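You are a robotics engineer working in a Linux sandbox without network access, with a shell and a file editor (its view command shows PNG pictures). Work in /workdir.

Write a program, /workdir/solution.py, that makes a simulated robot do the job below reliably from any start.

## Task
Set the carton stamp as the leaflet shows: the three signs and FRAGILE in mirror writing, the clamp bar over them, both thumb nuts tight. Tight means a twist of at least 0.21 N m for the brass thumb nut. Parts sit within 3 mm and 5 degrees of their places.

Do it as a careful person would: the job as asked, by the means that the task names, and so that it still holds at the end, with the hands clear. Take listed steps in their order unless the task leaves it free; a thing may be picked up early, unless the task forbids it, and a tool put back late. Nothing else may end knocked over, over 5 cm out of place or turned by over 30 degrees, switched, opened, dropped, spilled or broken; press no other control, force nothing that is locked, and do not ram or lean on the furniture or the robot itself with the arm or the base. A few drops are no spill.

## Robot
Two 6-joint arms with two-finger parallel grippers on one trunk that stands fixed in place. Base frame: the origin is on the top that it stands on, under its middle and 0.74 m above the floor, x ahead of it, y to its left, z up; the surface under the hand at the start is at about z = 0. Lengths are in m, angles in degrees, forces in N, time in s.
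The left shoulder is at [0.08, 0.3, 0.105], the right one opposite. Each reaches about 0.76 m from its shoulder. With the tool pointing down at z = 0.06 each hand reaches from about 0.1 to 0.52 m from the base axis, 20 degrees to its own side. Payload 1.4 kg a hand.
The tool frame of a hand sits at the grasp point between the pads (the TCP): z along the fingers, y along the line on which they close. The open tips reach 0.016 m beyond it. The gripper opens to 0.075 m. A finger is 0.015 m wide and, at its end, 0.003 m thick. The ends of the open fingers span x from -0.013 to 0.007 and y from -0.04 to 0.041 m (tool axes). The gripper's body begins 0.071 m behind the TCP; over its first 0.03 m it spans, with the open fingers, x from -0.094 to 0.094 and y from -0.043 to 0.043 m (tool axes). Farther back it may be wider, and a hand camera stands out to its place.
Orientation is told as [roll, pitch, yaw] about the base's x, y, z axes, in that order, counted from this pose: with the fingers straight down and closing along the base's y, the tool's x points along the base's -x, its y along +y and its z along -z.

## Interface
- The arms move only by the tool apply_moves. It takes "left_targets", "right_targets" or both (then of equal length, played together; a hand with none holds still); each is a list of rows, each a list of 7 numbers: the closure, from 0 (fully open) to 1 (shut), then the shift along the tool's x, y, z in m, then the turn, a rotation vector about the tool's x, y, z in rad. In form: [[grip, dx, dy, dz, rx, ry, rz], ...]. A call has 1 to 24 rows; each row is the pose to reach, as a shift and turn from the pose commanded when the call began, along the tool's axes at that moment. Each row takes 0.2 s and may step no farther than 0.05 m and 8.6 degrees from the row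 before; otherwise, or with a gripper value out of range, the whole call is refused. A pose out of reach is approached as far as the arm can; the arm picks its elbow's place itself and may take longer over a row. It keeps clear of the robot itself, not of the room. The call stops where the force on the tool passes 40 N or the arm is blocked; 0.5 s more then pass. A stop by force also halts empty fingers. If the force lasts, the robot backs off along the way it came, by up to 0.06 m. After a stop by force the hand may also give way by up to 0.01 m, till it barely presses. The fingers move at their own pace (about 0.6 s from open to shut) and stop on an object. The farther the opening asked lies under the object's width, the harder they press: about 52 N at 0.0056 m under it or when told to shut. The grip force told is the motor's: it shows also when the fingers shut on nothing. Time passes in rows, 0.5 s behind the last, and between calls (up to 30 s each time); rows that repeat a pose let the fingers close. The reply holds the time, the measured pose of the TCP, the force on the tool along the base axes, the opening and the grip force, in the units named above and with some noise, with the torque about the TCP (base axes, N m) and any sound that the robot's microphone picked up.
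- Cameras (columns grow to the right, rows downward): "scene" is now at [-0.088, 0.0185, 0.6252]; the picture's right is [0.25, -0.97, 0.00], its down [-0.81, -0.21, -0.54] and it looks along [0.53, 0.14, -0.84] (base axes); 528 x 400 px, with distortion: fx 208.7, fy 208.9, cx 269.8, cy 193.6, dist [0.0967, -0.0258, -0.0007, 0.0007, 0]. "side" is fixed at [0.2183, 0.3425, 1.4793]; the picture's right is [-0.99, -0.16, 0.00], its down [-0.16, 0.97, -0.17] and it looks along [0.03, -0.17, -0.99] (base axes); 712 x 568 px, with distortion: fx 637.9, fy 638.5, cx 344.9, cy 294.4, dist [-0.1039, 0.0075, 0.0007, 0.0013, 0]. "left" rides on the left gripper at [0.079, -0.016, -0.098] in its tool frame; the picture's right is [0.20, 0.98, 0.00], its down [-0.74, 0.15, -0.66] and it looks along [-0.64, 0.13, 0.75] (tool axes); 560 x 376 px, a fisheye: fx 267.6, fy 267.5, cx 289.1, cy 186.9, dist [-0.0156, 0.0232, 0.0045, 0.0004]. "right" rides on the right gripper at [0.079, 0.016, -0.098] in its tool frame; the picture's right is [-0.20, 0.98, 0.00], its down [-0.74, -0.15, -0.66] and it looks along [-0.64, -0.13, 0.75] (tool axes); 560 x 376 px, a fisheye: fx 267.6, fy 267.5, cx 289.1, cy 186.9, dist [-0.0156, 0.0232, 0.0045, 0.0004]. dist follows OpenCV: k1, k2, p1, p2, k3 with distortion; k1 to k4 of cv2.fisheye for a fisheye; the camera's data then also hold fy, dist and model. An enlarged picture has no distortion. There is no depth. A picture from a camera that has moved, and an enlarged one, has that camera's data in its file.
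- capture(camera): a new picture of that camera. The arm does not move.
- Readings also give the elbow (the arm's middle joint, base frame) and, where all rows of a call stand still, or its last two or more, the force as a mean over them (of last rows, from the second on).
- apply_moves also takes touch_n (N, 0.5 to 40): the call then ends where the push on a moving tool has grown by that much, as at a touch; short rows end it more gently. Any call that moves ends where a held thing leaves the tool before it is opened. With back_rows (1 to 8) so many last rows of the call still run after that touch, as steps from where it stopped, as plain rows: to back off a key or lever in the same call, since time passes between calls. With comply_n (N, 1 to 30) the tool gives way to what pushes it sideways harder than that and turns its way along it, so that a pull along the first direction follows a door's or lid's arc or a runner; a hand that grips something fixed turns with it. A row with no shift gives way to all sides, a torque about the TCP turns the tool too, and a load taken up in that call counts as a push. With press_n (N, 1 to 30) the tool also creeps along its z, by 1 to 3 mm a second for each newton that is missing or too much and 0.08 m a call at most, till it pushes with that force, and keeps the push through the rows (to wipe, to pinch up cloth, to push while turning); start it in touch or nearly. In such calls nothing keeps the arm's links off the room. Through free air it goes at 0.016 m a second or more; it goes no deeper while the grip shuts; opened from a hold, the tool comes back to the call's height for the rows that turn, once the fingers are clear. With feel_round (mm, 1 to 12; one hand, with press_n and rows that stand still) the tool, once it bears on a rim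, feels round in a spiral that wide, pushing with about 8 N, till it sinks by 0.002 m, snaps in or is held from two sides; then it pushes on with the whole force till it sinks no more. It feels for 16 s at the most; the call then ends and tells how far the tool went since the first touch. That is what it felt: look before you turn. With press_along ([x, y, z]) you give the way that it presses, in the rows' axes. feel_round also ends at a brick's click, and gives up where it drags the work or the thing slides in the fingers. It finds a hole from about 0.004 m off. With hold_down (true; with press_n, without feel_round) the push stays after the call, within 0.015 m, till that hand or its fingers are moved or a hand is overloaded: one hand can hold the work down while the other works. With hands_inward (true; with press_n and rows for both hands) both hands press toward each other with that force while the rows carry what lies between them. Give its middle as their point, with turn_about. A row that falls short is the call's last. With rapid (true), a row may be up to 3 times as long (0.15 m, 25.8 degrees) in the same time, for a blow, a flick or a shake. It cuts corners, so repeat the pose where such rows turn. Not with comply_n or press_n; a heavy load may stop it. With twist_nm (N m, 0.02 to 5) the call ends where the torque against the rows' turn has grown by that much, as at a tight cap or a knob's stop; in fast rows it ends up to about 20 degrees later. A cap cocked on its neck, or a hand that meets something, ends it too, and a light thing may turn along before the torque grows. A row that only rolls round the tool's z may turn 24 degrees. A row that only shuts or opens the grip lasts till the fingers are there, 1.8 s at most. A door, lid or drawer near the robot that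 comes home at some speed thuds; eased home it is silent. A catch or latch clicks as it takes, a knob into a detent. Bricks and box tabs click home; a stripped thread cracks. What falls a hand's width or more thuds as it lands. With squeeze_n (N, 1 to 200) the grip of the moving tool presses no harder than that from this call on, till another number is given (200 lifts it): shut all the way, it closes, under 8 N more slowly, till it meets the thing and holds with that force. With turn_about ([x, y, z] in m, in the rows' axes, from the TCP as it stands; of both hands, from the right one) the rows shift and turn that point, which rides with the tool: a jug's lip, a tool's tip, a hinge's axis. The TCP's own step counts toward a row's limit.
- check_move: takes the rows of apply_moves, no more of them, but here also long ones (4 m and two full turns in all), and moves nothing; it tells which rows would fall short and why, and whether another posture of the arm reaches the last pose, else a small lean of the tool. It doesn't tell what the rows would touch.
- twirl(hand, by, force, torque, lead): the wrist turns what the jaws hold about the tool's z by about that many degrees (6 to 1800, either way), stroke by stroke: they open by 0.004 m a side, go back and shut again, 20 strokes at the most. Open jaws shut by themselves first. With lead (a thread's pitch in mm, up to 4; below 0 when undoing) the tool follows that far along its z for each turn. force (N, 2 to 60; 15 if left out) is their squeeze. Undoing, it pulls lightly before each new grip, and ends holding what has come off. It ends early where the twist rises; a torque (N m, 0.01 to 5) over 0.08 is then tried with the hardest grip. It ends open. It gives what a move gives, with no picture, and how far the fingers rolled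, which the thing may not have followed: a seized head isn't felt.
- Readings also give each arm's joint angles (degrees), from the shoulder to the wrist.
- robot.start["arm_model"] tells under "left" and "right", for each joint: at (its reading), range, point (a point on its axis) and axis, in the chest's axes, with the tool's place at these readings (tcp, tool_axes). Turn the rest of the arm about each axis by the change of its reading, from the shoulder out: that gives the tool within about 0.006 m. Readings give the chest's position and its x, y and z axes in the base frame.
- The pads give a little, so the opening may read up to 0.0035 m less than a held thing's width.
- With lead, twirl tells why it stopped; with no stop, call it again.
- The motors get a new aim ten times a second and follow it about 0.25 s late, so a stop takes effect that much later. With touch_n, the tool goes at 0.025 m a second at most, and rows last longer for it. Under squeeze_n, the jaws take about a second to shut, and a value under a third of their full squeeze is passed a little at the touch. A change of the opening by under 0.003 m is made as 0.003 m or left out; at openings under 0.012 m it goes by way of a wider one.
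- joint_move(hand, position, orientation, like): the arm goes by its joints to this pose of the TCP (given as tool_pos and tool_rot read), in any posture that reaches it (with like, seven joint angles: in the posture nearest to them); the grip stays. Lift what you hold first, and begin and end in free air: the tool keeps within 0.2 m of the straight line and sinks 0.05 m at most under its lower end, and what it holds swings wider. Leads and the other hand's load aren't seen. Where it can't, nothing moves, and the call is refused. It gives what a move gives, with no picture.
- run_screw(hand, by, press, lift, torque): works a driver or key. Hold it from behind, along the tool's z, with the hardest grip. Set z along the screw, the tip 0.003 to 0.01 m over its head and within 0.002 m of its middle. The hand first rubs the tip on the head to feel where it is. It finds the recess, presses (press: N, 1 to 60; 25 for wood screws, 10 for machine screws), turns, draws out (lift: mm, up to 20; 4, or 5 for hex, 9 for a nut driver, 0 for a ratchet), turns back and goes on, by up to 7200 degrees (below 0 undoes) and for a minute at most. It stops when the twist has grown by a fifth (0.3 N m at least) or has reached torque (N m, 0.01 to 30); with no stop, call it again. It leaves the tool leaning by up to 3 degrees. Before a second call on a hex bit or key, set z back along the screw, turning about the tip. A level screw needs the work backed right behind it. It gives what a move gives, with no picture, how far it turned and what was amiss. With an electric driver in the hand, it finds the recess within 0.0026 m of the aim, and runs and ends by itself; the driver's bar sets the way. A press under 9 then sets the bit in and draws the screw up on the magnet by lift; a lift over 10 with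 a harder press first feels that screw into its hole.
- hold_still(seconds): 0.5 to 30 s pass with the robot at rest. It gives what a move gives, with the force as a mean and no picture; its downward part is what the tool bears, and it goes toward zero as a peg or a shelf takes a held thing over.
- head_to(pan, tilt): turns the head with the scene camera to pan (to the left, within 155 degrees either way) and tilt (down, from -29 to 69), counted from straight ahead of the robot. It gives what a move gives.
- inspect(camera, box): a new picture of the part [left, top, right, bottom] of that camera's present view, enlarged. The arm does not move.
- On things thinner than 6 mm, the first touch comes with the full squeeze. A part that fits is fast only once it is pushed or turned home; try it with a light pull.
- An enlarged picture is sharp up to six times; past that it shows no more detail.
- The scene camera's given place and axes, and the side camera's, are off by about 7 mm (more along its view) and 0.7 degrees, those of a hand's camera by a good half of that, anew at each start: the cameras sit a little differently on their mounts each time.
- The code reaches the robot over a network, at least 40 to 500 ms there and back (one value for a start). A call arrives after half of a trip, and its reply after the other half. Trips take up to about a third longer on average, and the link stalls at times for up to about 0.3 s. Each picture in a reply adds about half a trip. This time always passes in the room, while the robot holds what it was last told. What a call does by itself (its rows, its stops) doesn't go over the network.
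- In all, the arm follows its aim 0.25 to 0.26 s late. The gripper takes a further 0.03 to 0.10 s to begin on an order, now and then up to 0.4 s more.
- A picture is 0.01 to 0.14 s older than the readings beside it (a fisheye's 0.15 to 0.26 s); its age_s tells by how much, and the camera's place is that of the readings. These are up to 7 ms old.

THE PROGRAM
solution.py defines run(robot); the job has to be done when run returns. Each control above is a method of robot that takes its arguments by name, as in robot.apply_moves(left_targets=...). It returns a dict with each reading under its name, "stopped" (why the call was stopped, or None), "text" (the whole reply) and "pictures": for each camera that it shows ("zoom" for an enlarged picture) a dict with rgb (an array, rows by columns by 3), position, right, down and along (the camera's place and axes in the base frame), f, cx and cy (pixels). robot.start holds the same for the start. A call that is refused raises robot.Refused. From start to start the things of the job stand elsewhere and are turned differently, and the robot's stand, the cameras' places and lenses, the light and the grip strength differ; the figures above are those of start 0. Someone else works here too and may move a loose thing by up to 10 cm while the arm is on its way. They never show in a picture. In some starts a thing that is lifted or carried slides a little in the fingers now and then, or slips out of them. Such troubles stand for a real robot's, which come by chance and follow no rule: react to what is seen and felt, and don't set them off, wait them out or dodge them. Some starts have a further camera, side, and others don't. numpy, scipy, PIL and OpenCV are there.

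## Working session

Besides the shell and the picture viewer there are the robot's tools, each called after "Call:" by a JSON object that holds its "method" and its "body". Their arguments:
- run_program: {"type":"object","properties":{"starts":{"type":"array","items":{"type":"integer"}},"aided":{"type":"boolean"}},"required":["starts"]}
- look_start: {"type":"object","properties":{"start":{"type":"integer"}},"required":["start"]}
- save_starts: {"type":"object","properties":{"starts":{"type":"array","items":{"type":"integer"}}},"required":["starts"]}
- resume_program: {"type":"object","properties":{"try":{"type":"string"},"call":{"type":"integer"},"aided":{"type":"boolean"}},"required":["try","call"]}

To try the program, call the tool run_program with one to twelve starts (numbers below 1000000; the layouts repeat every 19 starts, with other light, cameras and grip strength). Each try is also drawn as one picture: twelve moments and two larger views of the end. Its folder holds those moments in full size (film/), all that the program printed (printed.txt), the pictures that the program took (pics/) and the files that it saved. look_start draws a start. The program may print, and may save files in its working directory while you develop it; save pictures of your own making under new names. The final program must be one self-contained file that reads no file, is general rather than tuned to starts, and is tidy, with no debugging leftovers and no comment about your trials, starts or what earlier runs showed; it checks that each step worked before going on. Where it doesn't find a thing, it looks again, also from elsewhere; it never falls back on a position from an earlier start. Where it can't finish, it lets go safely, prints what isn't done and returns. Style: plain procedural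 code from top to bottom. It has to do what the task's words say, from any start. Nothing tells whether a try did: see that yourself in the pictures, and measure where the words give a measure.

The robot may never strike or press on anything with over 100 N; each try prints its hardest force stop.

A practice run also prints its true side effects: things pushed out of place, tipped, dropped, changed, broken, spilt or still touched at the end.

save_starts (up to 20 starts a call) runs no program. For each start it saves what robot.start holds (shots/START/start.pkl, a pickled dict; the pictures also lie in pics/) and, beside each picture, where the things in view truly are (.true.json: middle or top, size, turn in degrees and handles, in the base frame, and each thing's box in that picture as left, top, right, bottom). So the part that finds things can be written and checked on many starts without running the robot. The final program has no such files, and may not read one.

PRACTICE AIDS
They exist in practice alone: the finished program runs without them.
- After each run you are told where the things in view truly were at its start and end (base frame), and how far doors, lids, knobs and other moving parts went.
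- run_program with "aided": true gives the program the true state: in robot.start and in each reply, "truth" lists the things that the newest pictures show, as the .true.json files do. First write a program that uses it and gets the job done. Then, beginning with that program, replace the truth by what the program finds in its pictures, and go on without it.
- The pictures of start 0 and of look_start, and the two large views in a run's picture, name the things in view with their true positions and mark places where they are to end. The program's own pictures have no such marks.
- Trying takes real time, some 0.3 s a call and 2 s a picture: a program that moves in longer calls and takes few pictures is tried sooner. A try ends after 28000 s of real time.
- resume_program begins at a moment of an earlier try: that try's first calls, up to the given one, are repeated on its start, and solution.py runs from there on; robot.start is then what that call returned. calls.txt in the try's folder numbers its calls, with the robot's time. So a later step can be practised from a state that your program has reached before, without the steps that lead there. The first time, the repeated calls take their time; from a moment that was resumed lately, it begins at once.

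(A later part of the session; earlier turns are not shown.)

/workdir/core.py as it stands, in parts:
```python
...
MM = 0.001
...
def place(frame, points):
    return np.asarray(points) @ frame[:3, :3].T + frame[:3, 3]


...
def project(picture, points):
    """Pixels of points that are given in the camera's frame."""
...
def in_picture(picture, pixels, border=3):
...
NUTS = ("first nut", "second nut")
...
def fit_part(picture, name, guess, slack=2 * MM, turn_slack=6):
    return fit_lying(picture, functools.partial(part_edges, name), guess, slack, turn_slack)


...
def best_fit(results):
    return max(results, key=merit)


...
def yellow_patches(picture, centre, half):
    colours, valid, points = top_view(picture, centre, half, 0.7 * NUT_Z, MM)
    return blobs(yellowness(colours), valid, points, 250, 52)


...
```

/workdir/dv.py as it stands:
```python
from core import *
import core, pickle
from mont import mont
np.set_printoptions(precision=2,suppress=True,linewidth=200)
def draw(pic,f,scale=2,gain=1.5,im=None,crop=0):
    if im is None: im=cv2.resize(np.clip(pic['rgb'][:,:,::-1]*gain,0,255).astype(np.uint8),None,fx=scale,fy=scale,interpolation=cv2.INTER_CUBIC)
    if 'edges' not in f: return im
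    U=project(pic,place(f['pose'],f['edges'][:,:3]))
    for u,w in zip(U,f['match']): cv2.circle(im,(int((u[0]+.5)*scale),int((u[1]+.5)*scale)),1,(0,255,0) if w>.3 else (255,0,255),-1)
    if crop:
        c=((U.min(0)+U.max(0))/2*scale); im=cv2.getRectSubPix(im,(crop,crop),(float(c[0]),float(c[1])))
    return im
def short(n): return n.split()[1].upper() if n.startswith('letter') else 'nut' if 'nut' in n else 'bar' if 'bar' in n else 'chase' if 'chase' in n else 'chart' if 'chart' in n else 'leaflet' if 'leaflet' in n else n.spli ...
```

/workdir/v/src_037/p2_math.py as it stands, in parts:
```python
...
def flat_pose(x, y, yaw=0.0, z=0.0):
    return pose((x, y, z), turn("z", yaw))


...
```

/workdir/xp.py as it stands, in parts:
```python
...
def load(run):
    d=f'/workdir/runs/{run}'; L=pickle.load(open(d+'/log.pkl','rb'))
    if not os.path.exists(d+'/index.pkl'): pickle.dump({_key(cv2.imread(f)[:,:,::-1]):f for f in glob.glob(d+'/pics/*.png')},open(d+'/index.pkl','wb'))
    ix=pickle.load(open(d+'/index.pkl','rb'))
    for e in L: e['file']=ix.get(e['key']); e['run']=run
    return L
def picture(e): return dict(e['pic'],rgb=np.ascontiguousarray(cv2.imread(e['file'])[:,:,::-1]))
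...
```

```bash
cd /workdir && ls runs/039_start55 | head -30; grep -n "SEARCH\|suspects\|ready" runs/039_start55/trace.txt | head; tail -60 runs/039_start55/trace.txt; cat xp.py
```

```text
calls.pkl
calls.txt
film
film.png
log.pkl
pics
printed.txt
solution.py
state_A.pkl
state_E.pkl
state_F.pkl
state_G.pkl
state_I.pkl
state_L.pkl
state_R.pkl
state_arrows.pkl
state_bar.pkl
state_first_nut.pkl
state_glass.pkl
state_ready.pkl
state_umbrella.pkl
trace.txt
31:[57 94] MARK ready 57
35:[69 114] SEARCH glass
299:[487 876] SEARCH second nut
303:[516 910]   suspects []
325:[608 1044]   suspects []
[458 828]   nut 0.68 [317.4 -85.   20.5] 0.4
[458 828]   grip [0.6 1.  0.1]
[466 850]   nut 0.67 [317.5 -84.8  19.9] 0.6
[466 850]   grip [0.5 0.8 0.5]
[473 860]   nut 0.67 [317.2 -84.9  20.1] 0.6
[473 860]   grip [-0.  1. -0.]
[483 872] wrench 18 0.52
[487 876]   nut 0.66 [317.6 -86.8  21.2] 0.7
[487 876] MARK first nut 487
[487 876] SEARCH second nut
[493 890] look second nut 0.0 [ 2.1 -1.9  0.4] 0.0
[496 895] look second nut 0.0 [1.1 1.4 0. ] 0.0
[500 902] look second nut 0.0 [ 1.2 -0.7  0.1] 0.0
[516 910]   suspects []
[520 919] look second nut 0.0 [-0.7  0.6 -0. ] 0.0
[523 923] look second nut 0.0 [-1.1 -0.1 -0.1] 0.0
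[528 934] look second nut 0.0 [0.  2.2 0.1] 0.0
[531 938] look second nut 0.0 [ 0.2 -1.4 -0.1] 0.0
[535 948] look second nut 0.0 [ 0.5 -1.5 -0. ] 0.0
[538 952] look second nut 0.0 [-2.4 -0.4  0. ] 0.0
[543 965] look second nut 0.0 [-0.3  1.3  0. ] 0.0
[546 969] look second nut 0.0 [ 2.8 -2.4  0.1] 0.0
[550 977] look second nut 0.0 [ 0.6 -0.5  0.2] 0.0
[553 981] look second nut 0.0 [-0.4 -2.2 -0.2] 0.0
[557 988] look second nut 0.0 [ 0.3 -1.3 -0.1] 0.0
[561 994] look second nut 0.0 [-1.6 -1.   0. ] 0.0
[565 1001] look second nut 0.0 [1.2 2.5 0. ] 0.0
[569 1008] look second nut 0.0 [-0.3 -0.7 -0.1] 0.0
[573 1013] look second nut 0.0 [-1.2  1.2 -0.2] 0.0
[577 1018] look second nut 0.0 [ 0.5 -1.1 -0.2] 0.0
[581 1024] look second nut 0.0 [ 0.9  1.9 -0. ] 0.0
[584 1028] look second nut 0.0 [-0.1  0.8 -0.1] 0.0
[588 1034] look second nut 0.0 [-0.5  0.  -0.1] 0.0
[593 1040]    fallen second nut 0.34 43 [ 195. -651.   12.] 62
[593 1040] look second nut 0.34 [166.9  18.1  12.2] 61.6
[608 1044]   suspects []
[612 1053] look second nut 0.0 [ 0.5 -1.1  0.1] 0.0
[615 1057] look second nut 0.0 [-1.  -3.4 -0.3] 0.0
[620 1070] look second nut 0.0 [-0.4 -1.3 -0.2] 0.0
[623 1074] look second nut 0.0 [ 1.5  1.3 -0. ] 0.0
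[627 1084] look second nut 0.0 [ 0.6 -0.7  0. ] 0.0
[630 1088] look second nut 0.0 [0.5 0.4 0.1] 0.0
[635 1101] look second nut 0.0 [-0.2  0.4  0.1] 0.0
[640 1109] look second nut 0.0 [ 0.  0. -0.] 0.0
[644 1117] look second nut 0.0 [-0.5 -1.  -0.1] 0.0
[647 1121] look second nut 0.0 [1.4 1.1 0.2] 0.0
[654 1135] look second nut 0.0 [-0.  0. -0.] 0.1
[658 1143] look second nut 0.0 [-0.8 -0.7  0. ] 0.0
[663 1152] look second nut 0.0 [3.2 1.5 0.3] 0.0
[667 1161] look second nut 0.0 [ 0.3  0.2 -0.2] 0.0
[671 1169] look second nut 0.0 [-1.8 -0.6 -0.1] 0.0
[676 1177]    fallen second nut 0.0 11 [430. 764.  11.] 49
[676 1177] look second nut 0.0 [-0.4 -1.3  0.1] 0.0
[680 1184] look second nut 0.0 [-2.9  0.9 -0.2] 0.0
[684 1189]    fallen second nut 0.0 17 [ 357. -681.   15.] 158
[684 1189] look second nut 0.0 [ 0.1 -1.4  0. ] 0.0
[688 1198] look second nut 0.0 [-0.3  0.1  0. ] 0.0
[693 1205]    fallen second nut 0.0 17 [ 155. -714.    9.] 43
[693 1205] look second nut 0.0 [-0.2 -0.7  0. ] 0.0
[694 1208] Not done: second nut
from dv import *
import core
V=lambda T:(to_vector(T)*[1e3,1e3,1e3,57.3,57.3,57.3]).round(1)
def dump(w,f='state.pkl'):
    strip=lambda d:{k:v for k,v in d.items() if k not in('robot','reply')}
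    def sa(a):
        a=strip(a)
        if 'grasp' in a: a['grasp']={k:v for k,v in a['grasp'].items() if k!='arm'}
        return a
    pickle.dump(dict(strip(w),arms=[sa(a) for a in w['arms']]),open(f,'wb'))
def undump(robot,f):
    w=pickle.load(open(f,'rb')); w['robot']=robot
    for a in w['arms']:
        a['robot']=robot; a['reply']=robot.start
        if 'grasp' in a: a['grasp']['arm']=a
    return w
def mark(w,tag):
    w['robot'].hold_still(seconds=.5); dump(w,f'state_{tag}.pkl')
import hashlib,sys,copy,os,glob,builtins,time
LOG=[]; STATE={}; CALLS=[]
def _key(rgb): return hashlib.md5(np.ascontiguousarray(rgb).tobytes()).hexdigest()
def _log(kind,pic,arm=None):
    w=STATE.get('w'); fr=sys._getframe(2)
    e=dict(kind=kind,by=fr.f_code.co_name,up=fr.f_back.f_code.co_name,name=fr.f_locals.get('name'),key=_key(pic['rgb']),pic={k:v for k,v in pic.items() if k not in('rgb','smooth')},truth=STATE.get('truth'),clock=STATE.get('clock'))
    if arm: e['arm']=copy.deepcopy({k:v for k,v in arm.items() if k not in('robot','reply','grasp','lens','sights')})
    if w: e.update(parts=copy.deepcopy(w['parts']),lost=copy.deepcopy(w['lost']),done=list(w['done']),chase=w['chase'])
    LOG.append(e)
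def install():
    _shoot,_hz,_nw=core.shoot,core.head_zoom,core.new_world
    def shoot(arm,*a,**k): p=_shoot(arm,*a,**k); _log('hand',p,arm); return p
    def head_zoom(w,*a,**k): p=_hz(w,*a,**k); _log('head',p); return p
    def new_world(r): STATE['w']=_nw(r); return STATE['w']
    core.shoot,core.head_zoom,core.new_world=shoot,head_zoom,new_world
    core.DEV_MARK=lambda w,tag: dump(w,f"state_{tag.replace(' ','_')}.pkl") or core.print('MARK',tag,STATE['n'])
    f=open('trace.txt','w')
    def pr(*a):
        builtins.print(f"[{STATE.get('n',0)} {STATE.get('clock',0):.0f}]",*a,file=f,flush=True)
        if str(a[0]).split(' ')[0].isupper() and a[0] not in('PLAN','MARK','SEARCH') or str(a[0]).startswith(('Not done','The stamp')): builtins.print(f"[{STATE.get('n',0)}]",*a)
    core.print=pr
def forced_slip(robot,f,k):
    arm=[a for a in STATE['w']['arms'] if a['name']+'_targets' in k][0]; key=arm['name']+'_targets'; rows=k[key]; rng=STATE['rng']
    fr=sys._getframe(3); st=[]
    while fr: st.append(fr.f_code.co_name); fr=fr.f_back
    if not(arm['holds'] and len(rows)>4 and ('carry_over' in st or st[:2]==['rise','pick']) and rng.random()<STATE['slip']*len(rows)/24): return f(**k)
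    j=int(rng.integers(2,len(rows))); o=max(1-(arm['width']+.012)/FULL_OPENING,0); z=[0.]*6
    f(**{key:rows[:j]}); f(**{key:[[o]+z]*2}); r=f(**{key:[[1.]+z]*3}); STATE['n']+=2
    core.print('FORCED',arm['holds'],(held_pose(dict(arm,read=pose(r[arm['name']+'_tool_pos'],arm['read'][:3,:3])))[:3,3]*1e3).round())
    return dict(r,stopped='slipped (forced)')
class Spy:
    def __init__(s,r): s._r=r; s.start=r.start; s.Refused=r.Refused
    def __getattr__(s,n):
        f=getattr(s._r,n)
        def g(**k):
            STATE['n']=STATE.get('n',0)+1
            r=forced_slip(s._r,f,k) if n=='apply_moves' and STATE.get('slip') else f(**k)
            STATE['clock']=r.get('clock',STATE.get('clock',0))
            CALLS.append(dict(n=STATE['n'],call=n,args=k,by=sys._getframe(2).f_code.co_name,reply={a:b for a,b in r.items() if a not in('pictures','truth')},aims={a['name']:a['aim'].copy() for a in STATE['w']['arms']} if 'w' in STATE else None))
            if r.get('pictures'): STATE['truth']=r.get('truth')
            if r.get('stopped') and 'torque grew' not in r['stopped'] and 'forced' not in r['stopped']: core.print('STOP',n,r['stopped'][:110])
            if n=='apply_moves' and 'short' in r['text']: core.print('SHORT',[l for l in r['text'].split('\n') if 'short' in l],[r[a+'_force'] for a in('left','right') if a+'_targets' in k])
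            if n=='check_move' and 'every row is in reach' not in r['text']: core.print('check',r['text'][:200].replace('\n',' '))
            snd=[l for l in r['text'].split('\n') if 'sound' in l or 'heard' in l]
            if snd: core.print('SOUND',snd)
            return r
        return g
def dev_run(robot,slip=0):
    install(); STATE.update(slip=slip,rng=np.random.default_rng(int(abs(robot.start['left_tool_pos'][0])*1e4+abs(robot.start['right_tool_pos'][1])*1e5)))
    try: core.run(Spy(robot))
    finally: pickle.dump(LOG,open('log.pkl','wb')); pickle.dump(CALLS,open('calls.pkl','wb'))
def dev_resume(robot,f,fun,n=0):
    install(); STATE['n']=n; STATE['w']=w=undump(Spy(robot),f)
    try: fun(w)
    finally: pickle.dump(LOG,open('log.pkl','wb')); pickle.dump(CALLS,open('calls.pkl','wb'))
def load(run):
    d=f'/workdir/runs/{run}'; L=pickle.load(open(d+'/log.pkl','rb'))
    if not os.path.exists(d+'/index.pkl'): pickle.dump({_key(cv2.imread(f)[:,:,::-1]):f for f in glob.glob(d+'/pics/*.png')},open(d+'/index.pkl','wb'))
    ix=pickle.load(open(d+'/index.pkl','rb'))
    for e in L: e['file']=ix.get(e['key']); e['run']=run
    return L
def picture(e): return dict(e['pic'],rgb=np.ascontiguousarray(cv2.imread(e['file'])[:,:,::-1]))
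def drop(w,n,xy,pitch=0,height=.05,roll=0):
    for _ in range(3):
        if n not in w['parts'] and not core.search(w,n): return
        g,goal=core.plan_move(w,n); arm=g['arm']
        if core.pick(w,n,g): break
    else: return
    if xy is None: xy=core.drawn_in(dict(back=.4),arm,raised(core.held_pose(arm),.03)@inv(arm['held']))[:2,3]
    elif len(xy)==3: xy=place(w['chase'],xy)[:2]
    sw=np.degrees(np.arctan2(*(xy-shoulder(arm)[:2])[::-1]))
    yaws=[yaw_of(goal@g['tool']@pose(rotation=DOWN))]*int(goal[2,3]>0 and not pitch)+[sw+80,sw-80,sw+45,sw-45,sw]
    for yaw in yaws:
        t=hand_pose((0,0,0),yaw,pitch,roll); pts=place(t@arm['held'],box_corners(*part_box(n)))
        t[:3,3]=np.r_[xy-pts[:,:2].mean(0),height-pts[:,2].min()]
        if joint_room(arm,raised(t,.03))>3: break
    else: core.print('NOWAY',n); t=aimed(arm)
    core.approach(w,arm,t,max(.06-height,0)); arm['holds']=None; core.set_grip(arm,g['width']+.012); core.rise(arm,.06)
    core.lose(w,n,t); arm['opening']=FULL_OPENING
    return arm,xy
def views(w,arm,n,xy,k=2):
    sw=np.degrees(np.arctan2(*(xy-shoulder(arm)[:2])[::-1])); pt=np.r_[xy,.015]; c=0
    for yaw in (sw,sw+75,sw-75,sw+40):
        ts=[t for t in (viewing_pose(arm,pt,yaw,p,0,.2) for p in (-10,-25)) if joint_room(arm,t)>5]
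        if not ts or c>=k: continue
        c+=1; core.approach(w,arm,ts[0]); name=n; core.shoot(arm)
        T=[t for t in STATE['truth'] if short(t['name'])==(n if n not in NUTS else 'nut')]
        if T: pt=np.array(min(T,key=lambda t:norm(np.array(t['centre'])-pt))['centre']); core.print('truth',n,pt)
        core.shoot(arm,place(inv(where(arm)),pt),.11)
```

```bash
cd /workdir && cat src/p8_plan.py src/p6_strays.py src/pz_run.py
```

```text
# ---------------------------------------------------------------- moving about

CARRY_Z = 0.05
# The cards at the back stand at least this far behind the chase's middle, and they lean away
# from the robot by this many m for each m of height.
CARDS_BEHIND, CARD_SLOPE = 0.135, 0.7
STAND_ROOM, POLE_ROOM = 0.2, 0.19


@functools.cache
def hand_points(opening):
    """Points all over the fingers, then on the gripper's body and the camera, in the tool frame."""
    heights = np.r_[np.arange(FINGER[0][0], -8, -2), -12, -20, -35, -58]
    sections = np.array([np.interp(-heights, [-s[0] for s in FINGER], column) for column in zip(*FINGER)]).T
    fingers = [(x, sign * (opening / 2 / MM + y), z) for z, low, high, thickness in sections
               for x in np.linspace(low, high, 5) for y in (0.3, thickness) for sign in (1, -1)]
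    body = box_corners((-94, -50, -101), (10, 50, -71))
    camera = box_corners((65, -38, -125), (105, 38, -85))
    return np.vstack([fingers, body, camera]) * MM


def reach_back(tool, opening=FULL_OPENING):
    """How far ahead a leaning card must stand to be clear of the hand."""
    return (place(tool, hand_points(opening)) @ (1, 0, -CARD_SLOPE)).max()


def drawn_in(world, arm, tool):
    """The nearest pose that is well clear of the arm's stand, the head's pole and the cards."""
    outward = (tool[:3, 3] - shoulder(arm)) * (1, 1, 0)
    radius, outward = norm(outward), unit(outward)
    tool = pose(outward * max(STAND_ROOM - radius, 0)) @ tool
    tool = pose((max(POLE_ROOM - norm(tool[:2, 3]), 0), 0, 0)) @ tool
    for _ in np.arange(STAND_ROOM, radius, 0.005):
        joints = joints_for(arm, tool)
        if reach_back(tool) < world["back"] and joints[2] > 28 and joints[3] < JOINT_HIGH[3] - 2:
            break
        tool = pose(-0.005 * outward) @ tool
    return tool


def way_to(world, arm, end):
    """Joint waypoints from the present aim to a true pose, swinging round the arm's stand."""
    start = aimed(arm)
    step = to_vector(inv(start) @ end)
    if norm(step[:3]) < 0.06 and np.degrees(norm(step[3:])) < 20:
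        return straight(arm, start, end)
    ends = [drawn_in(world, arm, tool) for tool in (start, end)]
    joints = [joint_angles(arm, tool) for tool in ends]
    offsets = [tool[:3, 3] - shoulder(arm) for tool in ends]
    polar = np.array([(np.degrees(np.arctan2(y, x)), np.hypot(x, y), z) for x, y, z in offsets])
    middle = []
    for share in np.linspace(0, 1, 17):
        angle, radius, height = polar[0] + share * (polar[1] - polar[0])
        rotation = tool_pose(arm, joints[0] + share * (joints[1] - joints[0]))[:3, :3]
        tool = pose(shoulder(arm) + turn("z", angle) @ (radius, 0, height), rotation)
        middle.append(joints_for(arm, drawn_in(world, arm, tool)))
    return straight(arm, start, ends[0]) + middle + straight(arm, ends[1], end)


def sinking(arm, start, end, stride):
    """Rows straight down, led by the lag so that the arm comes to rest at end."""
    waypoints = np.array(straight(arm, start, end))
    waypoints[:, [0, 4, 5]] = waypoints[-1, [0, 4, 5]]
    return paced(arm, waypoints + SINKING * LAG, stride)


def approach_path(world, arm, target, drop=0.0):
    """Rows that bring the tool to rest at target, sinking the last drop straight down.

    Every joint comes from the same side each time, so that its friction leaves the same lag.
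    """
    top = raised(target, drop)
    goal, ready = joints_for(arm, target), joints_for(arm, top)
    ready[[0, 4, 5]] = goal[[0, 4, 5]]
    wound = ready - SINKING * np.maximum(2.2 * SLACK - abs(goal - ready), 0)
    path = paced(arm, way_to(world, arm, true_tool(arm, wound)))
    path += path[-1:] + paced(arm, [wound, ready + SINKING * LAG], 0.012)
    if drop:
        path += sinking(arm, top, target, 0.012)
    return path + path[-1:]


def approach(world, arm, target, drop=0.0, **options):
    if arm["adrift"]:
        set_aim(arm)
    return play(arm, approach_path(world, arm, target, drop), **options)


def travel(world, arm, target):
    if arm["adrift"]:
        set_aim(arm)
    return play(arm, paced(arm, way_to(world, arm, target)))


def rise(arm, height):
    """Lifts the hand straight up by height, also if something stops it on the way."""
    end = aimed(arm)[2, 3] + height
    for _ in range(3):
        start = aimed(arm)
        play(arm, paced(arm, straight(arm, start, raised(start, end - start[2, 3])), 0.02))
        if not arm["reply"]["stopped"]:
            break


def hand_pose(position, yaw, pitch=0.0, roll=0.0):
    return pose(position, turn("z", yaw) @ turn("y", pitch) @ turn("x", roll) @ DOWN)


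def park(world, arm):
    """Swings the arm out to its own side, clear of the other one."""
    if not arm["parked"]:
        swing = 80 * arm["side"]
        travel(world, arm, hand_pose(shoulder(arm) + turn("z", swing) @ (0.22, 0, 0.02), swing))
        arm["parked"] = True


def make_way(world, arm):
    for other in world["arms"]:
        if other is not arm:
            park(world, other)


def take_turn(world, arm):
    make_way(world, arm)
    arm["parked"] = False


def viewing_pose(arm, point, yaw, pitch, roll, distance):
    """The tool pose at which the camera sees point just past the fingertips."""
    tool = hand_pose((0, 0, 0), yaw, pitch, roll)
    sight = arm["camera"][:3, 3] + distance * unit(np.array([-0.4, 0, 1]))
    return pose(point - place(tool, sight)) @ tool


def can_hover(world, arm, tool):
    """Whether the hand can wait at this pose, high above everything, with room to spare."""
    return (tool[2, 3] > 0.1 and tool[1, 3] * arm["side"] > -0.14 and joint_room(arm, tool) > 9
            and np.allclose(drawn_in(world, arm, tool), tool))


def calibration_poses(world, arm, count):
    """Views of the chase from postures that differ as much as can be."""
    options = itertools.product((-0.06, 0, 0.06), range(-180, 180, 30), (-32, -16, 0), (-15, 0, 15), (0.24, 0.3))
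    tools = [viewing_pose(arm, place(world["chase"], (0, y, 0)), *view) for y, *view in options]
    tools = [tool for tool in tools if can_hover(world, arm, tool)]
    joints = np.array([joints_for(arm, tool) for tool in tools]) * (1.5, 1, 1, 1, 1.5, 0.5)
    chosen = [int(norm(joints - joints.mean(0), axis=1).argmin())]
    while len(chosen) < count:
        chosen.append(int(norm(joints[:, None] - joints[chosen], axis=2).min(1).argmax()))
    return [tools[k] for k in sorted(chosen, key=lambda k: joints[k, 5])]


def calibrate(world, arm, count):
    """Measures the camera's mount and, from count views, the arm's errors. Tells whether that worked."""
    take_turn(world, arm)
    arm["sights"], mounted = [], False
    for tool in calibration_poses(world, arm, count):
        approach(world, arm, tool)
        mounted = mounted or measure_camera(arm)
        picture = shoot(arm)
        sight = sight_chase(picture, world["chase"])
        print("sight", arm["name"], mounted, round(sight["share"], 2), round(sight["met"]))  # DEV
        if mounted and sight["share"] > 0.5 and sight["met"] > 120:
            arm["sights"].append((picture["joints"], sight["pose"]))
            misses = fit_errors(arm, world["chase"])
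            print("calibrated", misses.round(1), (arm["errors"] / ERROR_SIZES).round(1))  # DEV
    return len(arm["sights"]) >= 5 and np.median(misses) < 3


def anchor(world):
    """Moves the table's frame, which so far follows the head camera, onto the arms' stands."""
    left, right = (place(from_vector(arm["errors"][:6]), shoulder(arm)) for arm in world["arms"])
    x, y, _ = left - right
    middle = flat_pose(shoulder(world["arms"][0])[0], 0, math.degrees(math.atan2(x, y)))
    shift = middle @ flat_pose(*-(left + right)[:2] / 2)
    world["parts"] = {name: shift @ frame for name, frame in world["parts"].items()}
    world["chase"], world["head_error"] = shift @ world["chase"], shift @ world["head_error"]
    for arm in world["arms"]:
        fit_errors(arm, world["chase"])
    print("anchor", (to_vector(shift) * 1e3).round(), (world["chase"][:2, 3] * 1e3).round())  # DEV
# ---------------------------------------------------------------- finding a part that has fallen
# Wood, red and brass are all warmer in colour than the table and the chase. A stray is a warm
# patch that no known part explains.

STRAY_Z, STRAY_STEP, STRAY_HALF = 18 * MM, 1.5 * MM, 51 * MM


def warmth(colours):
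    return np.log((colours[..., 0] + 4) / (colours[..., 2] + 4))


def table_warmth(picture, centre):
    colours, valid, points = top_view(picture, centre, (0.2, 0.2), 0, 4 * MM)
    colours = colours[valid & (abs(points - TABLE_CENTRE) < TABLE_HALF - 0.04).all(-1)]
    if not len(colours):
        return np.inf
    return np.median(warmth(colours[colours.sum(1) >= np.median(colours.sum(1))]))


def solids_near(world, picture, centre, swell=0.0, skip=None):
    """The known parts near centre as solids in the camera's frame."""
    return [place(inv(picture["eye"]) @ world["parts"][name], corners + swell * np.sign(corners - corners.mean(0)))
            for name in known_at(world, centre, 0.25) if name != skip for corners in part_solids(name)]


def stray_view(world, picture, centre, half):
    """A top view that is 1 on strays, -1 on what is not warm and 0 where it cannot tell; also its redness."""
    colours, valid, points = top_view(picture, centre, half, STRAY_Z, STRAY_STEP)
    covers = picture["covers"] + solids_near(world, picture, centre, picture["doubt"][0] / 2)
    unexplained = top_view(dict(picture, covers=covers), centre, half, STRAY_Z, STRAY_STEP)[1]
    warm = np.clip((warmth(colours) - table_warmth(picture, centre) - 0.18) / 0.06, -1, 1)
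    return np.minimum(warm, unexplained) * valid, redness(colours) * (warm > 0) * unexplained, points


def strays(world, picture, centre, half):
    """The middles of the strays on the table, the nearest to centre first."""
    evidence, red, points = stray_view(world, picture, centre, half)
    mask = cv2.morphologyEx(np.uint8(evidence > 0), cv2.MORPH_OPEN, np.ones((5, 5), np.uint8))
    count, labels, stats, _ = cv2.connectedComponentsWithStats(mask)
    middles = [points[labels == k].mean(0) for k in range(1, count)
               if stats[k, 4] * STRAY_STEP ** 2 > 130 * MM ** 2 and stats[k, 2:4].max() * STRAY_STEP < 0.11
               and red[labels == k].mean() < 0.6]
    return sorted((middle for middle in middles if (abs(middle - TABLE_CENTRE) < TABLE_HALF).all()),
                  key=lambda middle: norm(middle - centre))


@functools.cache
def all_turns():
    """Rotations about 15 degrees apart, but for half a turn about z."""
    tilts = np.degrees(np.arccos(np.linspace(1, -1, 180)))
    return Rotation.from_euler("ZYZ", [(137.5 * k, tilt, yaw) for k, tilt in enumerate(tilts)
                                       for yaw in range(0, 180, 15)], degrees=True).as_matrix()


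def draw_solids(solids, eye, centre):
    """What convex solids cover of the top view round a stray."""
    drawing = np.zeros((round(2 * STRAY_HALF / STRAY_STEP) + 1,) * 2, np.uint8)
    for corners in solids:
        flat = eye[:2] + (corners - eye)[:, :2] * (STRAY_Z - eye[2]) / (corners[:, 2:] - eye[2])
        pixels = (flat - centre + STRAY_HALF)[:, ::-1] / STRAY_STEP
        cv2.fillConvexPoly(drawing, cv2.convexHull(np.int32(16 * pixels)), 1, shift=4)
    return drawing.ravel() > 0


def likely_poses(world, picture, name, centre, count):
    """The poses in which a block's or a nut's outline best covers the stray at centre."""
    evidence, red, _ = stray_view(world, picture, centre, [STRAY_HALF] * 2)
    eye, floor = picture["eye"][:3, 3], 11 * MM if on_chase(world, centre) else 0
    sight = (np.r_[centre, STRAY_Z] - eye) / (STRAY_Z - eye[2])
    solids = block_solids(name, -0.6 * MM) if name in GLYPHS else [prism(NUT_RADIUS - MM, MM, NUT_Z - MM, 12)]
    face = box_corners(*(solids[-1].max(0) * (sign, sign, 0) + (0, 0, z) for sign, z in ((-1, FACE_Z), (1, GLYPH_Z))))
    frames, bodies, faces = [], [], []
    for rotation in all_turns():
        frame = pose(rotation=rotation) @ pose(-part_middle(name))
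        frame[:3, 3] += eye + sight * (floor - place(frame, np.vstack(solids))[:, 2].min() - eye[2])
        body = draw_solids([place(frame, corners) for corners in solids], eye, centre)
        facing = (eye - place(frame, face[0])) @ rotation[:, 2] > 0
        frames.append(frame)
        bodies.append(body)
        faces.append(draw_solids([place(frame, face)] * (name in GLYPHS), eye, centre) & (facing | ~body))
    shifts = list(itertools.product(range(-6, 7), repeat=2))
    scores = sum(np.float32(drawings) @ np.float32([np.roll(view, shift, (0, 1)).ravel() for shift in shifts]).T
                 for drawings, view in ((bodies, evidence), (faces, 2 * red)))
    best, poses = scores.max(1), []
    for _ in range(count):
        k = best.argmax()
        poses.append(pose(np.r_[shifts[scores[k].argmax()], 0] * -STRAY_STEP) @ frames[k])
        alike = abs((all_turns() * all_turns()[k]).sum(1))
        best[(alike[:, 2] > 0.96) & ((alike[:, 0] > 0.96) | (name in NUTS))] = -np.inf
    return poses


def fit_fallen(picture, name, guess, slack):
    """Fits a part that may lie any way up. The result's pose is in the table's frame."""
    start = inv(picture["eye"]) @ guess
    reach = slack * picture["f"] / norm(start[:3, 3])
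    result = fit_shape(picture, functools.partial(part_edges, name), start, [2 * slack] * 3 + [8] * 3,
                       [reach, reach / 2 + 1, reach / 3 + 1, reach / 4 + 1, 2], picture["covers"],
                       pivot=start @ pose(part_middle(name)))
    result["pose"] = picture["eye"] @ result["pose"]
    return result


def grounded(picture, name, frame):
    """A part's pose, slid along the line of sight until it rests on the table."""
    sight = place(frame, part_middle(name)) - picture["eye"][:3, 3]
    return pose(sight * lowest(name, frame) / -sight[2]) @ frame
# ---------------------------------------------------------------- the job

STEPS = (*SIGNS, *WORD, "bar", *NUTS)


def new_arm(robot, name, side):
    lens = robot.start["pictures"][name]
    arm = dict(robot=robot, name=name, side=side, lens=lens, opening=FULL_OPENING, adrift=True, parked=False,
               holds=None, failures=[], seatings=[], errors=np.zeros(len(ERROR_SIZES)), from_world=np.eye(4))
    take_reading(arm, robot.start)
    arm["aim"] = arm["read"]
    arm["camera"] = arm["told_camera"] = inv(arm["read"]) @ camera_pose(lens)
    return arm


def new_world(robot):
    return dict(robot=robot, arms=[new_arm(robot, "left", 1), new_arm(robot, "right", -1)],
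                parts={}, lost={}, done=[], chase=None, back=0.46, head_error=np.eye(4))


def get_ready(world):
    """Finds the chase and the parts, and measures both arms. Tells whether that worked."""
    for pan in (0, 25, -25):
        pictures = head_pictures(world, pan)
        chase = find_chase(world, pictures)
        if chase is not None:
            break
    else:
        return False
    world["chase"], world["back"] = flattened(chase), chase[0, 3] + CARDS_BEHIND
    world["head_error"] = raised(np.eye(4), -chase[2, 3])
    survey(world, [dict(picture, eye=world["head_error"] @ picture["eye"]) for picture in pictures])
    if not all(calibrate(world, arm, 7) or calibrate(world, arm, 12) for arm in world["arms"]):
        return False
    anchor(world)
    world["back"] = world["chase"][0, 3] + CARDS_BEHIND
    return "bar" in world["parts"] or search(world, "bar")


def not_done(world):
    return [name for name in STEPS if name not in world["done"]]


def do_job(world):
    if not get_ready(world):
        return
    DEV_MARK(world, "ready")  # DEV
    do_steps(world)


def do_steps(world):
    for _ in range(2 * len(STEPS)):
        missing = not_done(world)
        if not missing or not set_part(world, missing[0]):
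            return
        world["done"].append(missing[0])
        if missing[1:2] == ["bar"]:
            review(world)
        DEV_MARK(world, missing[0])  # DEV


def run(robot):
    world = new_world(robot)
    try:
        do_job(world)
    except robot.Refused as refusal:
        print("The robot refused a call:", refusal)
    for arm in world["arms"]:
        if arm["holds"]:
            put_down(world, arm)
        park(world, arm)
    print("Not done: " + ", ".join(not_done(world)) if not_done(world) else "The stamp is set.")
```

```bash
cd /workdir && cat > t26.py <<'E'
from xp import *
# t26 RUN x y: all pictures that have the point (x,y) in view, cropped about it
L=load(sys.argv[1]); pt=np.array([float(sys.argv[2]),float(sys.argv[3]),.008]); ims=[]
for e in L:
    if not e['file']: continue
    p=picture(e)
    if 'eye' not in p: continue
    s=place(inv(p['eye']),pt[None])
    if s[0,2]<0.02: continue
    px=project(p,s)
    if not in_picture(p,px)[0]: continue
    r=int(max(.06*p['f']/norm(s[0]),20)); u,v=np.int32(px[0])
    im=cv2.copyMakeBorder(p['rgb'][:,:,::-1],r,r,r,r,0)[v:v+2*r,u:u+2*r]
    im=cv2.resize(np.clip(im*1.3,0,255).astype(np.uint8),(200,200)); cv2.putText(im,'%s %.0f d%.2f'%(e['kind'],e['clock'] or 0,norm(s[0])),(2,12),0,.4,(0,255,0)); cv2.drawMarker(im,(100,100),(255,0,0),0,6)
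    ims.append(im)
print(len(ims)); ims=ims[-35:] if len(sys.argv)<5 else ims[:35]
while len(ims)%7: ims.append(ims[0]*0)
cv2.imwrite('v/a.png',np.vstack([np.hstack(ims[j:j+7]) for j in range(0,len(ims),7)]))
E
python3 t26.py 039_start55 0.132 -0.24; sed -n 1,40p runs/039_start55/trace.txt
```

```text
41
[19 10] head chase 0.86 [330.  49.  -1.]
[23 10]    bar 0.51 128 [453. -24.  -2.] 0
[27 28] sight left True 0.88 374
[27 28] calibrated [0.1] [ 0.3  0.4  0.  -0.4  0.2 -0.2  0.  -0.1 -0.1 -0.1 -0.6 -0.9 -0.  -0.  -0.   0.  -0.  -0.  -0.  -0.1  0.1]
[29 34] sight left True 0.65 313
[29 34] calibrated [0.5 0.8] [ 0.3  0.7 -0.   0.3 -0.1 -0.1 -0.1  0.2 -0.1 -0.2 -0.9 -0.9  0.1 -0.  -0.1 -0.  -0.1  0.  -0.4 -0.1  0.2]
[31 38] sight left True 0.78 233
[31 38] calibrated [0.7 0.9 0.6] [ 0.3  0.6  0.4  0.2 -0.1 -0.  -0.1  0.3  0.2 -0.5 -0.8 -1.   0.3  0.1  0.  -0.4 -0.3 -0.1 -0.5 -0.5  0.3]
[33 43] sight left True 0.79 379
[33 43] calibrated [0.6 1.4 0.9 1.2] [ 0.3  0.5  0.2  0.5 -0.1  0.1 -0.2  0.4  0.2 -0.4 -0.9 -1.1 -0.4  0.1 -0.1 -0.4 -0.1 -0.3 -0.5 -1.2  0.2]
[35 46] sight left True 0.85 401
[35 46] calibrated [0.7 1.5 0.7 1.  0.4] [ 0.3  0.5  0.1  0.5 -0.1  0.1 -0.2  0.4  0.1 -0.3 -0.8 -1.1 -0.4  0.  -0.1 -0.4 -0.2 -0.3 -0.4 -1.4  0.2]
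[37 50] sight left True 0.81 390
[37 50] calibrated [0.8 1.6 0.9 0.9 0.5 0.6] [ 0.3  0.5  0.   0.6 -0.2  0.1 -0.1  0.3  0.1 -0.4 -0.9 -1.1 -0.4  0.  -0.1 -0.4 -0.  -0.4 -0.4 -1.4  0.1]
[39 54] sight left True 0.81 384
[39 54] calibrated [0.8 1.7 1.2 0.8 0.8 0.6 0.6] [ 0.3  0.5  0.   0.6 -0.2  0.1 -0.2  0.3  0.2 -0.4 -0.9 -1.1 -0.4  0.1 -0.1 -0.6 -0.  -0.4 -0.4 -1.5  0.2]
[44 69] sight right False 0.9 389
[47 74] sight right True 0.76 367
[47 74] calibrated [0.1] [ 0.3 -0.2  0.1  0.1  0.2  0.1 -0.1  0.1  0.   0.1 -0.1 -0.1  0.   0.   0.   0.  -0.  -0.  -0.  -0.  -0. ]
[49 78] sight right True 0.75 306
[49 78] calibrated [0.6 0.6] [ 0.7  0.4  0.2  0.2 -0.6 -0.2 -0.5  0.2  0.4  0.3 -0.1 -0.5  0.4  0.1 -0.1  0.  -0.1  0.   0.6 -0.4  0. ]
[51 82] sight right True 0.83 332
[51 82] calibrated [0.6 0.6 0.3] [ 0.6  0.4  0.4  0.1 -0.3 -0.2 -0.5  0.3  0.3  0.2 -0.1 -0.6  0.2  0.1 -0.1 -0.1 -0.1 -0.   0.8 -0.7  0. ]
[53 87] sight right True 0.87 386
[53 87] calibrated [0.7 0.5 0.6 0.7] [ 0.7  0.3  0.1 -0.2 -0.4 -0.2 -0.5  0.2  0.3  0.2 -0.  -0.5  0.3  0.   0.1 -0.2 -0.  -0.   0.4 -1.6 -0. ]
[55 90] sight right True 0.87 403
[55 90] calibrated [0.6 0.6 0.7 0.7 0.3] [ 0.7  0.3  0.2 -0.3 -0.5 -0.2 -0.5  0.3  0.3  0.2 -0.1 -0.5  0.1  0.1 -0.1 -0.2  0.  -0.1  0.4 -1.7 -0.1]
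[57 94] sight right True 0.86 402
[57 94] calibrated [0.6 0.6 0.8 0.5 0.4 0.7] [ 0.7  0.3  0.1 -0.3 -0.5 -0.2 -0.5  0.2  0.4  0.2 -0.1 -0.5  0.1  0.1 -0.1 -0.5  0.1 -0.1  0.3 -1.8 -0.1]
[57 94] anchor [-4. -3.  0.  0.  0. -4.] [327.  45.]
[57 94] MARK ready 57
[63 103] PLAN glass 103.3 left 0 0.0 [0.35 0.1  0.01]
[69 114]    fallen glass 0.0 16 [153. -70.  13.] 33
[69 114] look glass 0.0 [-0.5 -0.5  0. ] 0.0
[69 114] SEARCH glass
[76 131]    glyph glass 0.51 (np.float64(0.51), 'umbrella', 1)
[76 131]    fallen glass 0.0 42 [134. -43.   8.] 22
[77 131]    glyph glass 0.98 (np.float64(0.55), 'umbrella', 1)
[77 131]    fallen glass 0.49 113 [128. -37.   1.] 1
[77 131] look glass 0.49 [-42.4  79.3   0.5] 1.3
```

View /workdir/v/a.png

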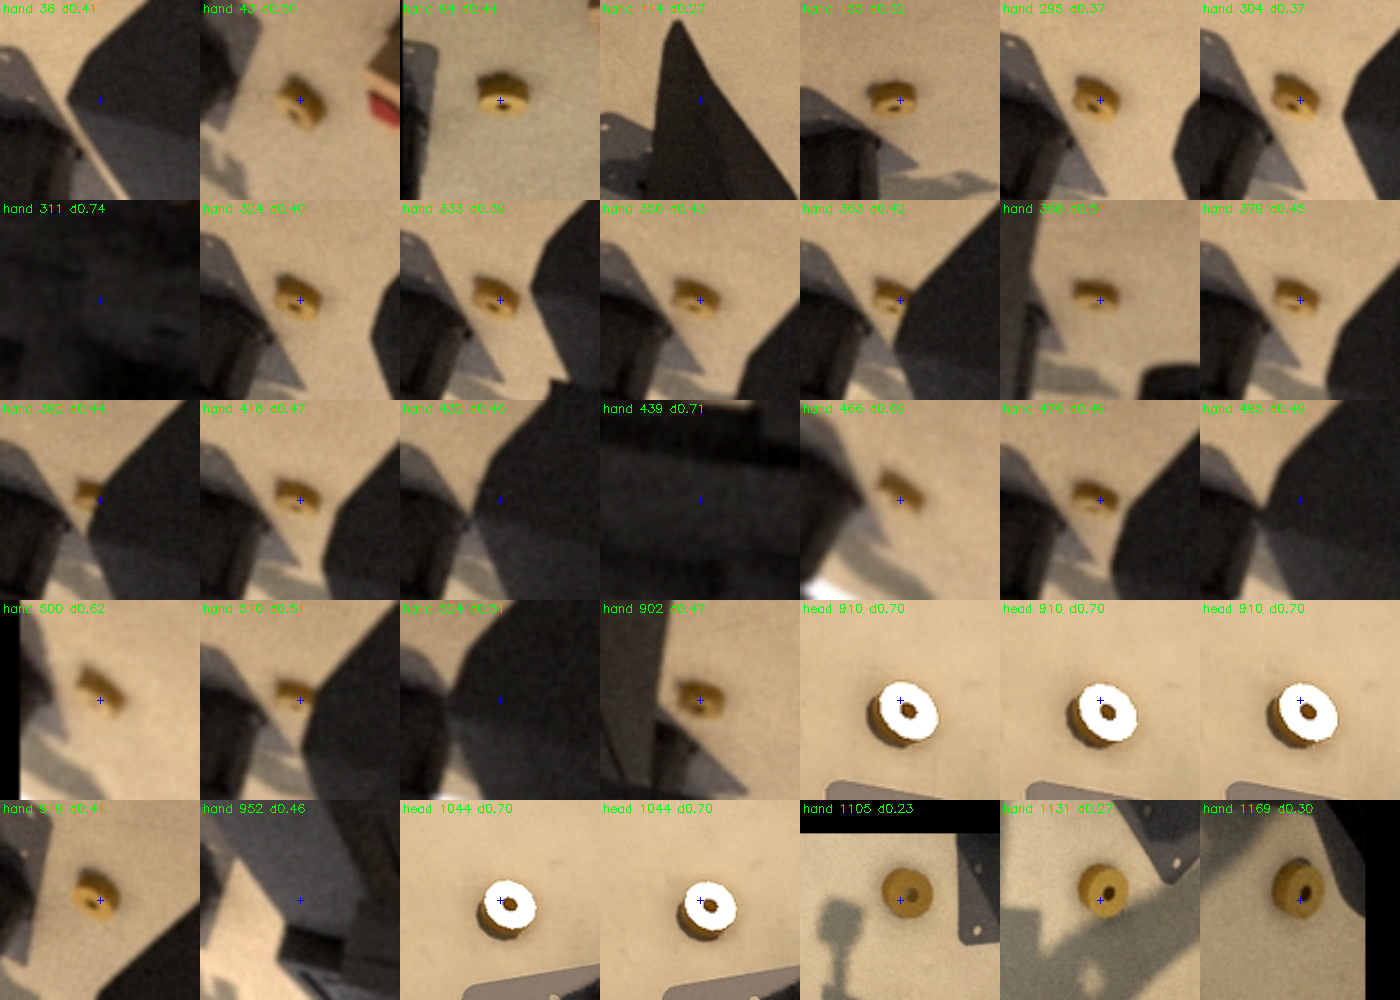

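```bash
cd /workdir && cat > t27.py <<'E'
from xp import *
L=load('039_start55'); pt=np.array([.134,-.24])
for e in L:
    if not e['file'] or (e['clock'] or 0)<880: continue
    p=picture(e)
    if 'eye' not in p: continue
    s=place(inv(p['eye']),np.r_[pt,.008][None])
    if s[0,2]<0.02 or not in_picture(p,project(p,s))[0]: continue
    ms=yellow_patches(p,pt,(.05,.05))
    print(e['kind'],e['clock'],e['by'],e['up'],p['eye'][:3,3].round(2),np.round(ms,3).tolist(),[ (round(r['share'],2),round(r['met'])) for m in (ms or [pt]) for r in [best_fit(fit_part(p, NUTS[0], flat_pose(*m, yaw), 3 * MM, 10) for yaw in (0, 15))]])
E
python3 t27.py; cat src/p7_see.py; grep -n "def fit_shape" -A62 src/p2_math.py
```

```text
hand 901.8 look_for look_from_above [0.36 0.12 0.21] [] [(0.0, 0)]
head 910.0 head_pictures search [-0.09  0.01  0.63] [] [(np.float64(0.14), 19)]
head 910.0 head_pictures search [-0.09  0.01  0.63] [] [(np.float64(0.13), 16)]
head 910.0 head_pictures search [-0.09  0.01  0.63] [] [(np.float64(0.13), 16)]
hand 918.8 look_for look_from_above [0.17 0.11 0.2 ] [] [(np.float64(0.4), 51)]
hand 952.3 look_for look_from_above [0.12 0.17 0.22] [] [(0.0, 0)]
head 1044.2 head_pictures search [-0.09 -0.02  0.63] [] [(np.float64(0.15), 19)]
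head 1044.2 head_pictures search [-0.09 -0.02  0.63] [] [(np.float64(0.14), 18)]
hand 1105.1 look_for look_from_above [ 0.22 -0.3   0.21] [[0.127, -0.244]] [(np.float64(0.76), 97)]
hand 1131.4 look_for look_from_above [ 0.19 -0.41  0.21] [[0.127, -0.244]] [(np.float64(0.85), 108)]
hand 1169.4 look_for look_from_above [ 0.09 -0.46  0.21] [] [(np.float64(0.13), 15)]
# ---------------------------------------------------------------- the hand cameras


def mount(arm, errors=None):
    """The hand camera's true pose in the tool frame."""
    errors = arm["errors"] if errors is None else errors
    return pose(TIPS) @ from_vector(errors[15:]) @ pose(-TIPS) @ arm["camera"]


def shoot(arm, focus=None, span=0.07):
    """A picture of the hand camera; with focus, an enlarged one, span wide at that point of the tool frame."""
    name, lens, swivel = arm["name"], arm["lens"], np.eye(4)
    if focus is None:
        picture = arm["robot"].capture(camera=name)["pictures"][name]
    else:
        point = place(inv(arm["camera"]), focus)
        half = np.clip(span / 2 / norm(point) * lens["f"], 45, 150)
        centre = np.clip(project(lens, point), half, np.array(lens["rgb"].shape[1::-1]) - half)
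        box = np.int32(np.r_[centre - half, centre + half]).tolist()
        picture = arm["robot"].inspect(camera=name, box=box)["pictures"]["zoom"]
        swivel[:3, :3] = (inv(arm["read"] @ arm["told_camera"]) @ camera_pose(picture))[:3, :3]
    joints = joint_angles(arm, camera_pose(picture) @ inv(arm["told_camera"] @ swivel))
    in_tool = mount(arm) @ swivel
    solids = hand_solids(arm["width"])
    if arm["holds"] and focus is None:
        solids += [place(arm["held"], corners) for corners in part_solids(arm["holds"])]
    covers = [place(inv(in_tool), corners) for corners in solids]
    return dict(picture, joints=joints, swivel=swivel, in_tool=in_tool, covers=covers,
                eye=true_tool(arm, joints) @ in_tool, doubt=(2 * MM, 0.5))


def measure_camera(arm):
    """Measures from the open fingertips where the camera sits on the hand."""
    picture = shoot(arm, TIPS - (0, 0, 0.01), 0.115)
    shape = functools.partial(fingertip_edges, arm["width"])
    start = inv(picture["in_tool"])
    turns = likely_turns(picture, moved_edges(start, shape(picture["in_tool"][:3, 3])), 45, 3)
    best = best_fit(fit_shape(picture, shape, start, [5 * MM] * 3 + [0.3] * 3, [14, 8, 5, 3, 2],
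                              pivot=start @ pose(TIPS), guess=each @ start) for each in turns)
    if best["share"] < 0.65:
        return False
    arm["camera"] = inv(picture["swivel"] @ best["pose"])
    return True


def fit_errors(arm, chase):
    """Finds the arm's errors that best explain its sights of the chase."""
    def misses(scaled):
        errors = scaled * ERROR_SIZES
        found = [scaled]
        for joints, seen in arm["sights"]:
            miss = to_vector(inv(chase) @ true_tool(arm, joints, errors) @ mount(arm, errors) @ seen)
            found.append(miss / np.repeat([0.5 * MM, np.radians(0.15)], 3) * 0.2 / norm(seen[:3, 3]))
        return np.concatenate(found)

    fit = least_squares(misses, arm["errors"] / ERROR_SIZES, loss="soft_l1", f_scale=2.0, xtol=1e-4)
    arm["errors"] = fit.x * ERROR_SIZES
    arm["from_world"] = inv(from_vector(arm["errors"][:6]))
    return abs(fit.fun[len(ERROR_SIZES):]).reshape(-1, 6).max(1)


def sight_chase(picture, chase):
    """Fits the empty chase in a picture whose eye is only roughly known. The pose is in its frame."""
    start = inv(picture["eye"]) @ chase
    edges = moved_edges(start, chase_edges(inv(start)[:3, 3]))
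    turns = likely_turns(picture, edges[~hidden(edges[:, :3], np.zeros(3), picture["covers"])], 50, 6)
    return best_fit(fit_shape(picture, chase_edges, each @ start, [0.015] * 3 + [4] * 3, [12, 8, 5, 3, 2, 2],
                              picture["covers"]) for each in turns)
214:def fit_shape(picture, shape, start, spread, reaches, solids=(), pivot=None, guess=None, faint=0.06):
215-    """Fits a shape to the edges in a picture.
216-
217-    shape(eye) gives the edge points seen from eye. start is the expected pose in the camera's
218-    frame and spread its uncertainty (3 shifts in m, 3 turns in degrees) about the pivot frame.
219-    Each of reaches is one search across the edges, in pixels. solids hide what lies behind them.
220-    The result holds the pose, the share of the edge points that were met, and their number.
221-    """
222-    pivot = start if pivot is None else pivot
223-    local = inv(pivot) @ start
224-    spread = np.maximum(np.r_[spread[:3], np.radians(spread[3:])], 1e-6)
225-    state = np.zeros(6) if guess is None else to_vector(inv(pivot) @ guess @ inv(local))
226-    image = smoothed(picture)
227-    result = dict(pose=start, share=0.0, met=0.0)
228-    for reach in reaches:
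229-        frame = pivot @ from_vector(state) @ local
230-        edges = shape(inv(frame)[:3, 3])
231-        seen = moved_edges(frame, edges)
232-        usable = in_picture(picture, project(picture, seen[:, :3]))
233-        usable &= ~hidden(seen[:, :3], np.zeros(3), solids)
234-        if usable.sum() < 8:
235-            return result
236-        edges, seen = edges[usable], seen[usable]
237-        pixels, tangents, normals = edge_pixels(picture, seen)
238-        offsets = np.arange(-reach - 1.5, reach + 1.6, 0.5)
239-        across = pixels[:, None] + offsets[:, None] * normals[:, None]
240-        profile = sum(sample(image, across + k * tangents[:, None]) for k in range(-2, 3)) / 5
241-        level = profile[:, 2:-2].mean(-1)
242-        strength = edge_strength((profile[:, 4:] - profile[:, :-4]) / 2, level, edges[:, None, 9:12])
243-        slope = strength * (level + 12)
244-        before, here, after = slope[:, :-2], slope[:, 1:-1], slope[:, 2:]
245-        peaks = (here >= before) & (here > after) & (here > 0)
246-        places = offsets[3:-3] + 0.25 * (before - after) / np.minimum(before - 2 * here + after, -1e-6)
247-        quality = np.where(peaks, np.tanh(strength[:, 1:-1] / faint) ** 2, 0)
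248-        points, index = place(local, edges[:, :3]), np.arange(len(edges))
249-        finest = max(0.6, 0.17 * MM * picture["f"] / norm(frame[:3, 3]))
250-        for width in np.maximum(reach * np.array([0.6, 0.4, 0.3, 0.25]), finest):
251-            shifts = [((project(picture, place(pivot @ from_vector(state + nudge), points)) - pixels)
252-                       * normals).sum(1) for nudge in np.r_[np.zeros((1, 6)), 1e-5 * np.eye(6)]]
253-            jacobian = (np.array(shifts[1:]) - shifts[0]).T / 1e-5
254-            misses = places - shifts[0][:, None]
255-            matches = quality * np.exp(-0.5 * (misses / width) ** 2)
256-            best = matches.argmax(1)
257-            miss, match = misses[index, best], matches[index, best]
258-            weights = match * edges[:, 12] / max(width, 1.0) ** 2 / 2
259-            information = jacobian.T @ (jacobian * weights[:, None]) + np.diag(spread ** -2)
260-            state = state + np.linalg.solve(information, jacobian.T @ (weights * miss) - state / spread ** 2)
261-        met = match @ edges[:, 12]
262-        result = dict(pose=pivot @ from_vector(state) @ local, share=met / edges[:, 12].sum(), met=met)
263-    return result
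264-
265-
266-def likely_turns(picture, edges, reach, count):
267-    """The turns of the camera that best lay edges (in its frame) on the picture's edges."""
268-    pixels, _, normals = edge_pixels(picture, edges)
269-    image = cv2.GaussianBlur(smoothed(picture), (0, 0), 1.3)
270-    rows, columns = np.indices(image.shape[:2])
271-    valid = in_picture(picture, np.dstack([columns, rows]))[..., None]
272-    level = image.mean(-1, keepdims=True) + 12
273-    border = ((2 * reach + 2,) * 2,) * 2 + ((0, 0),)
274-    by_u, by_v = (np.pad(cv2.Sobel(image, cv2.CV_32F, *order) / 8 * valid / level, border)
275-                  for order in ((1, 0), (0, 1)))
276-    size = 2 * reach + 1
```

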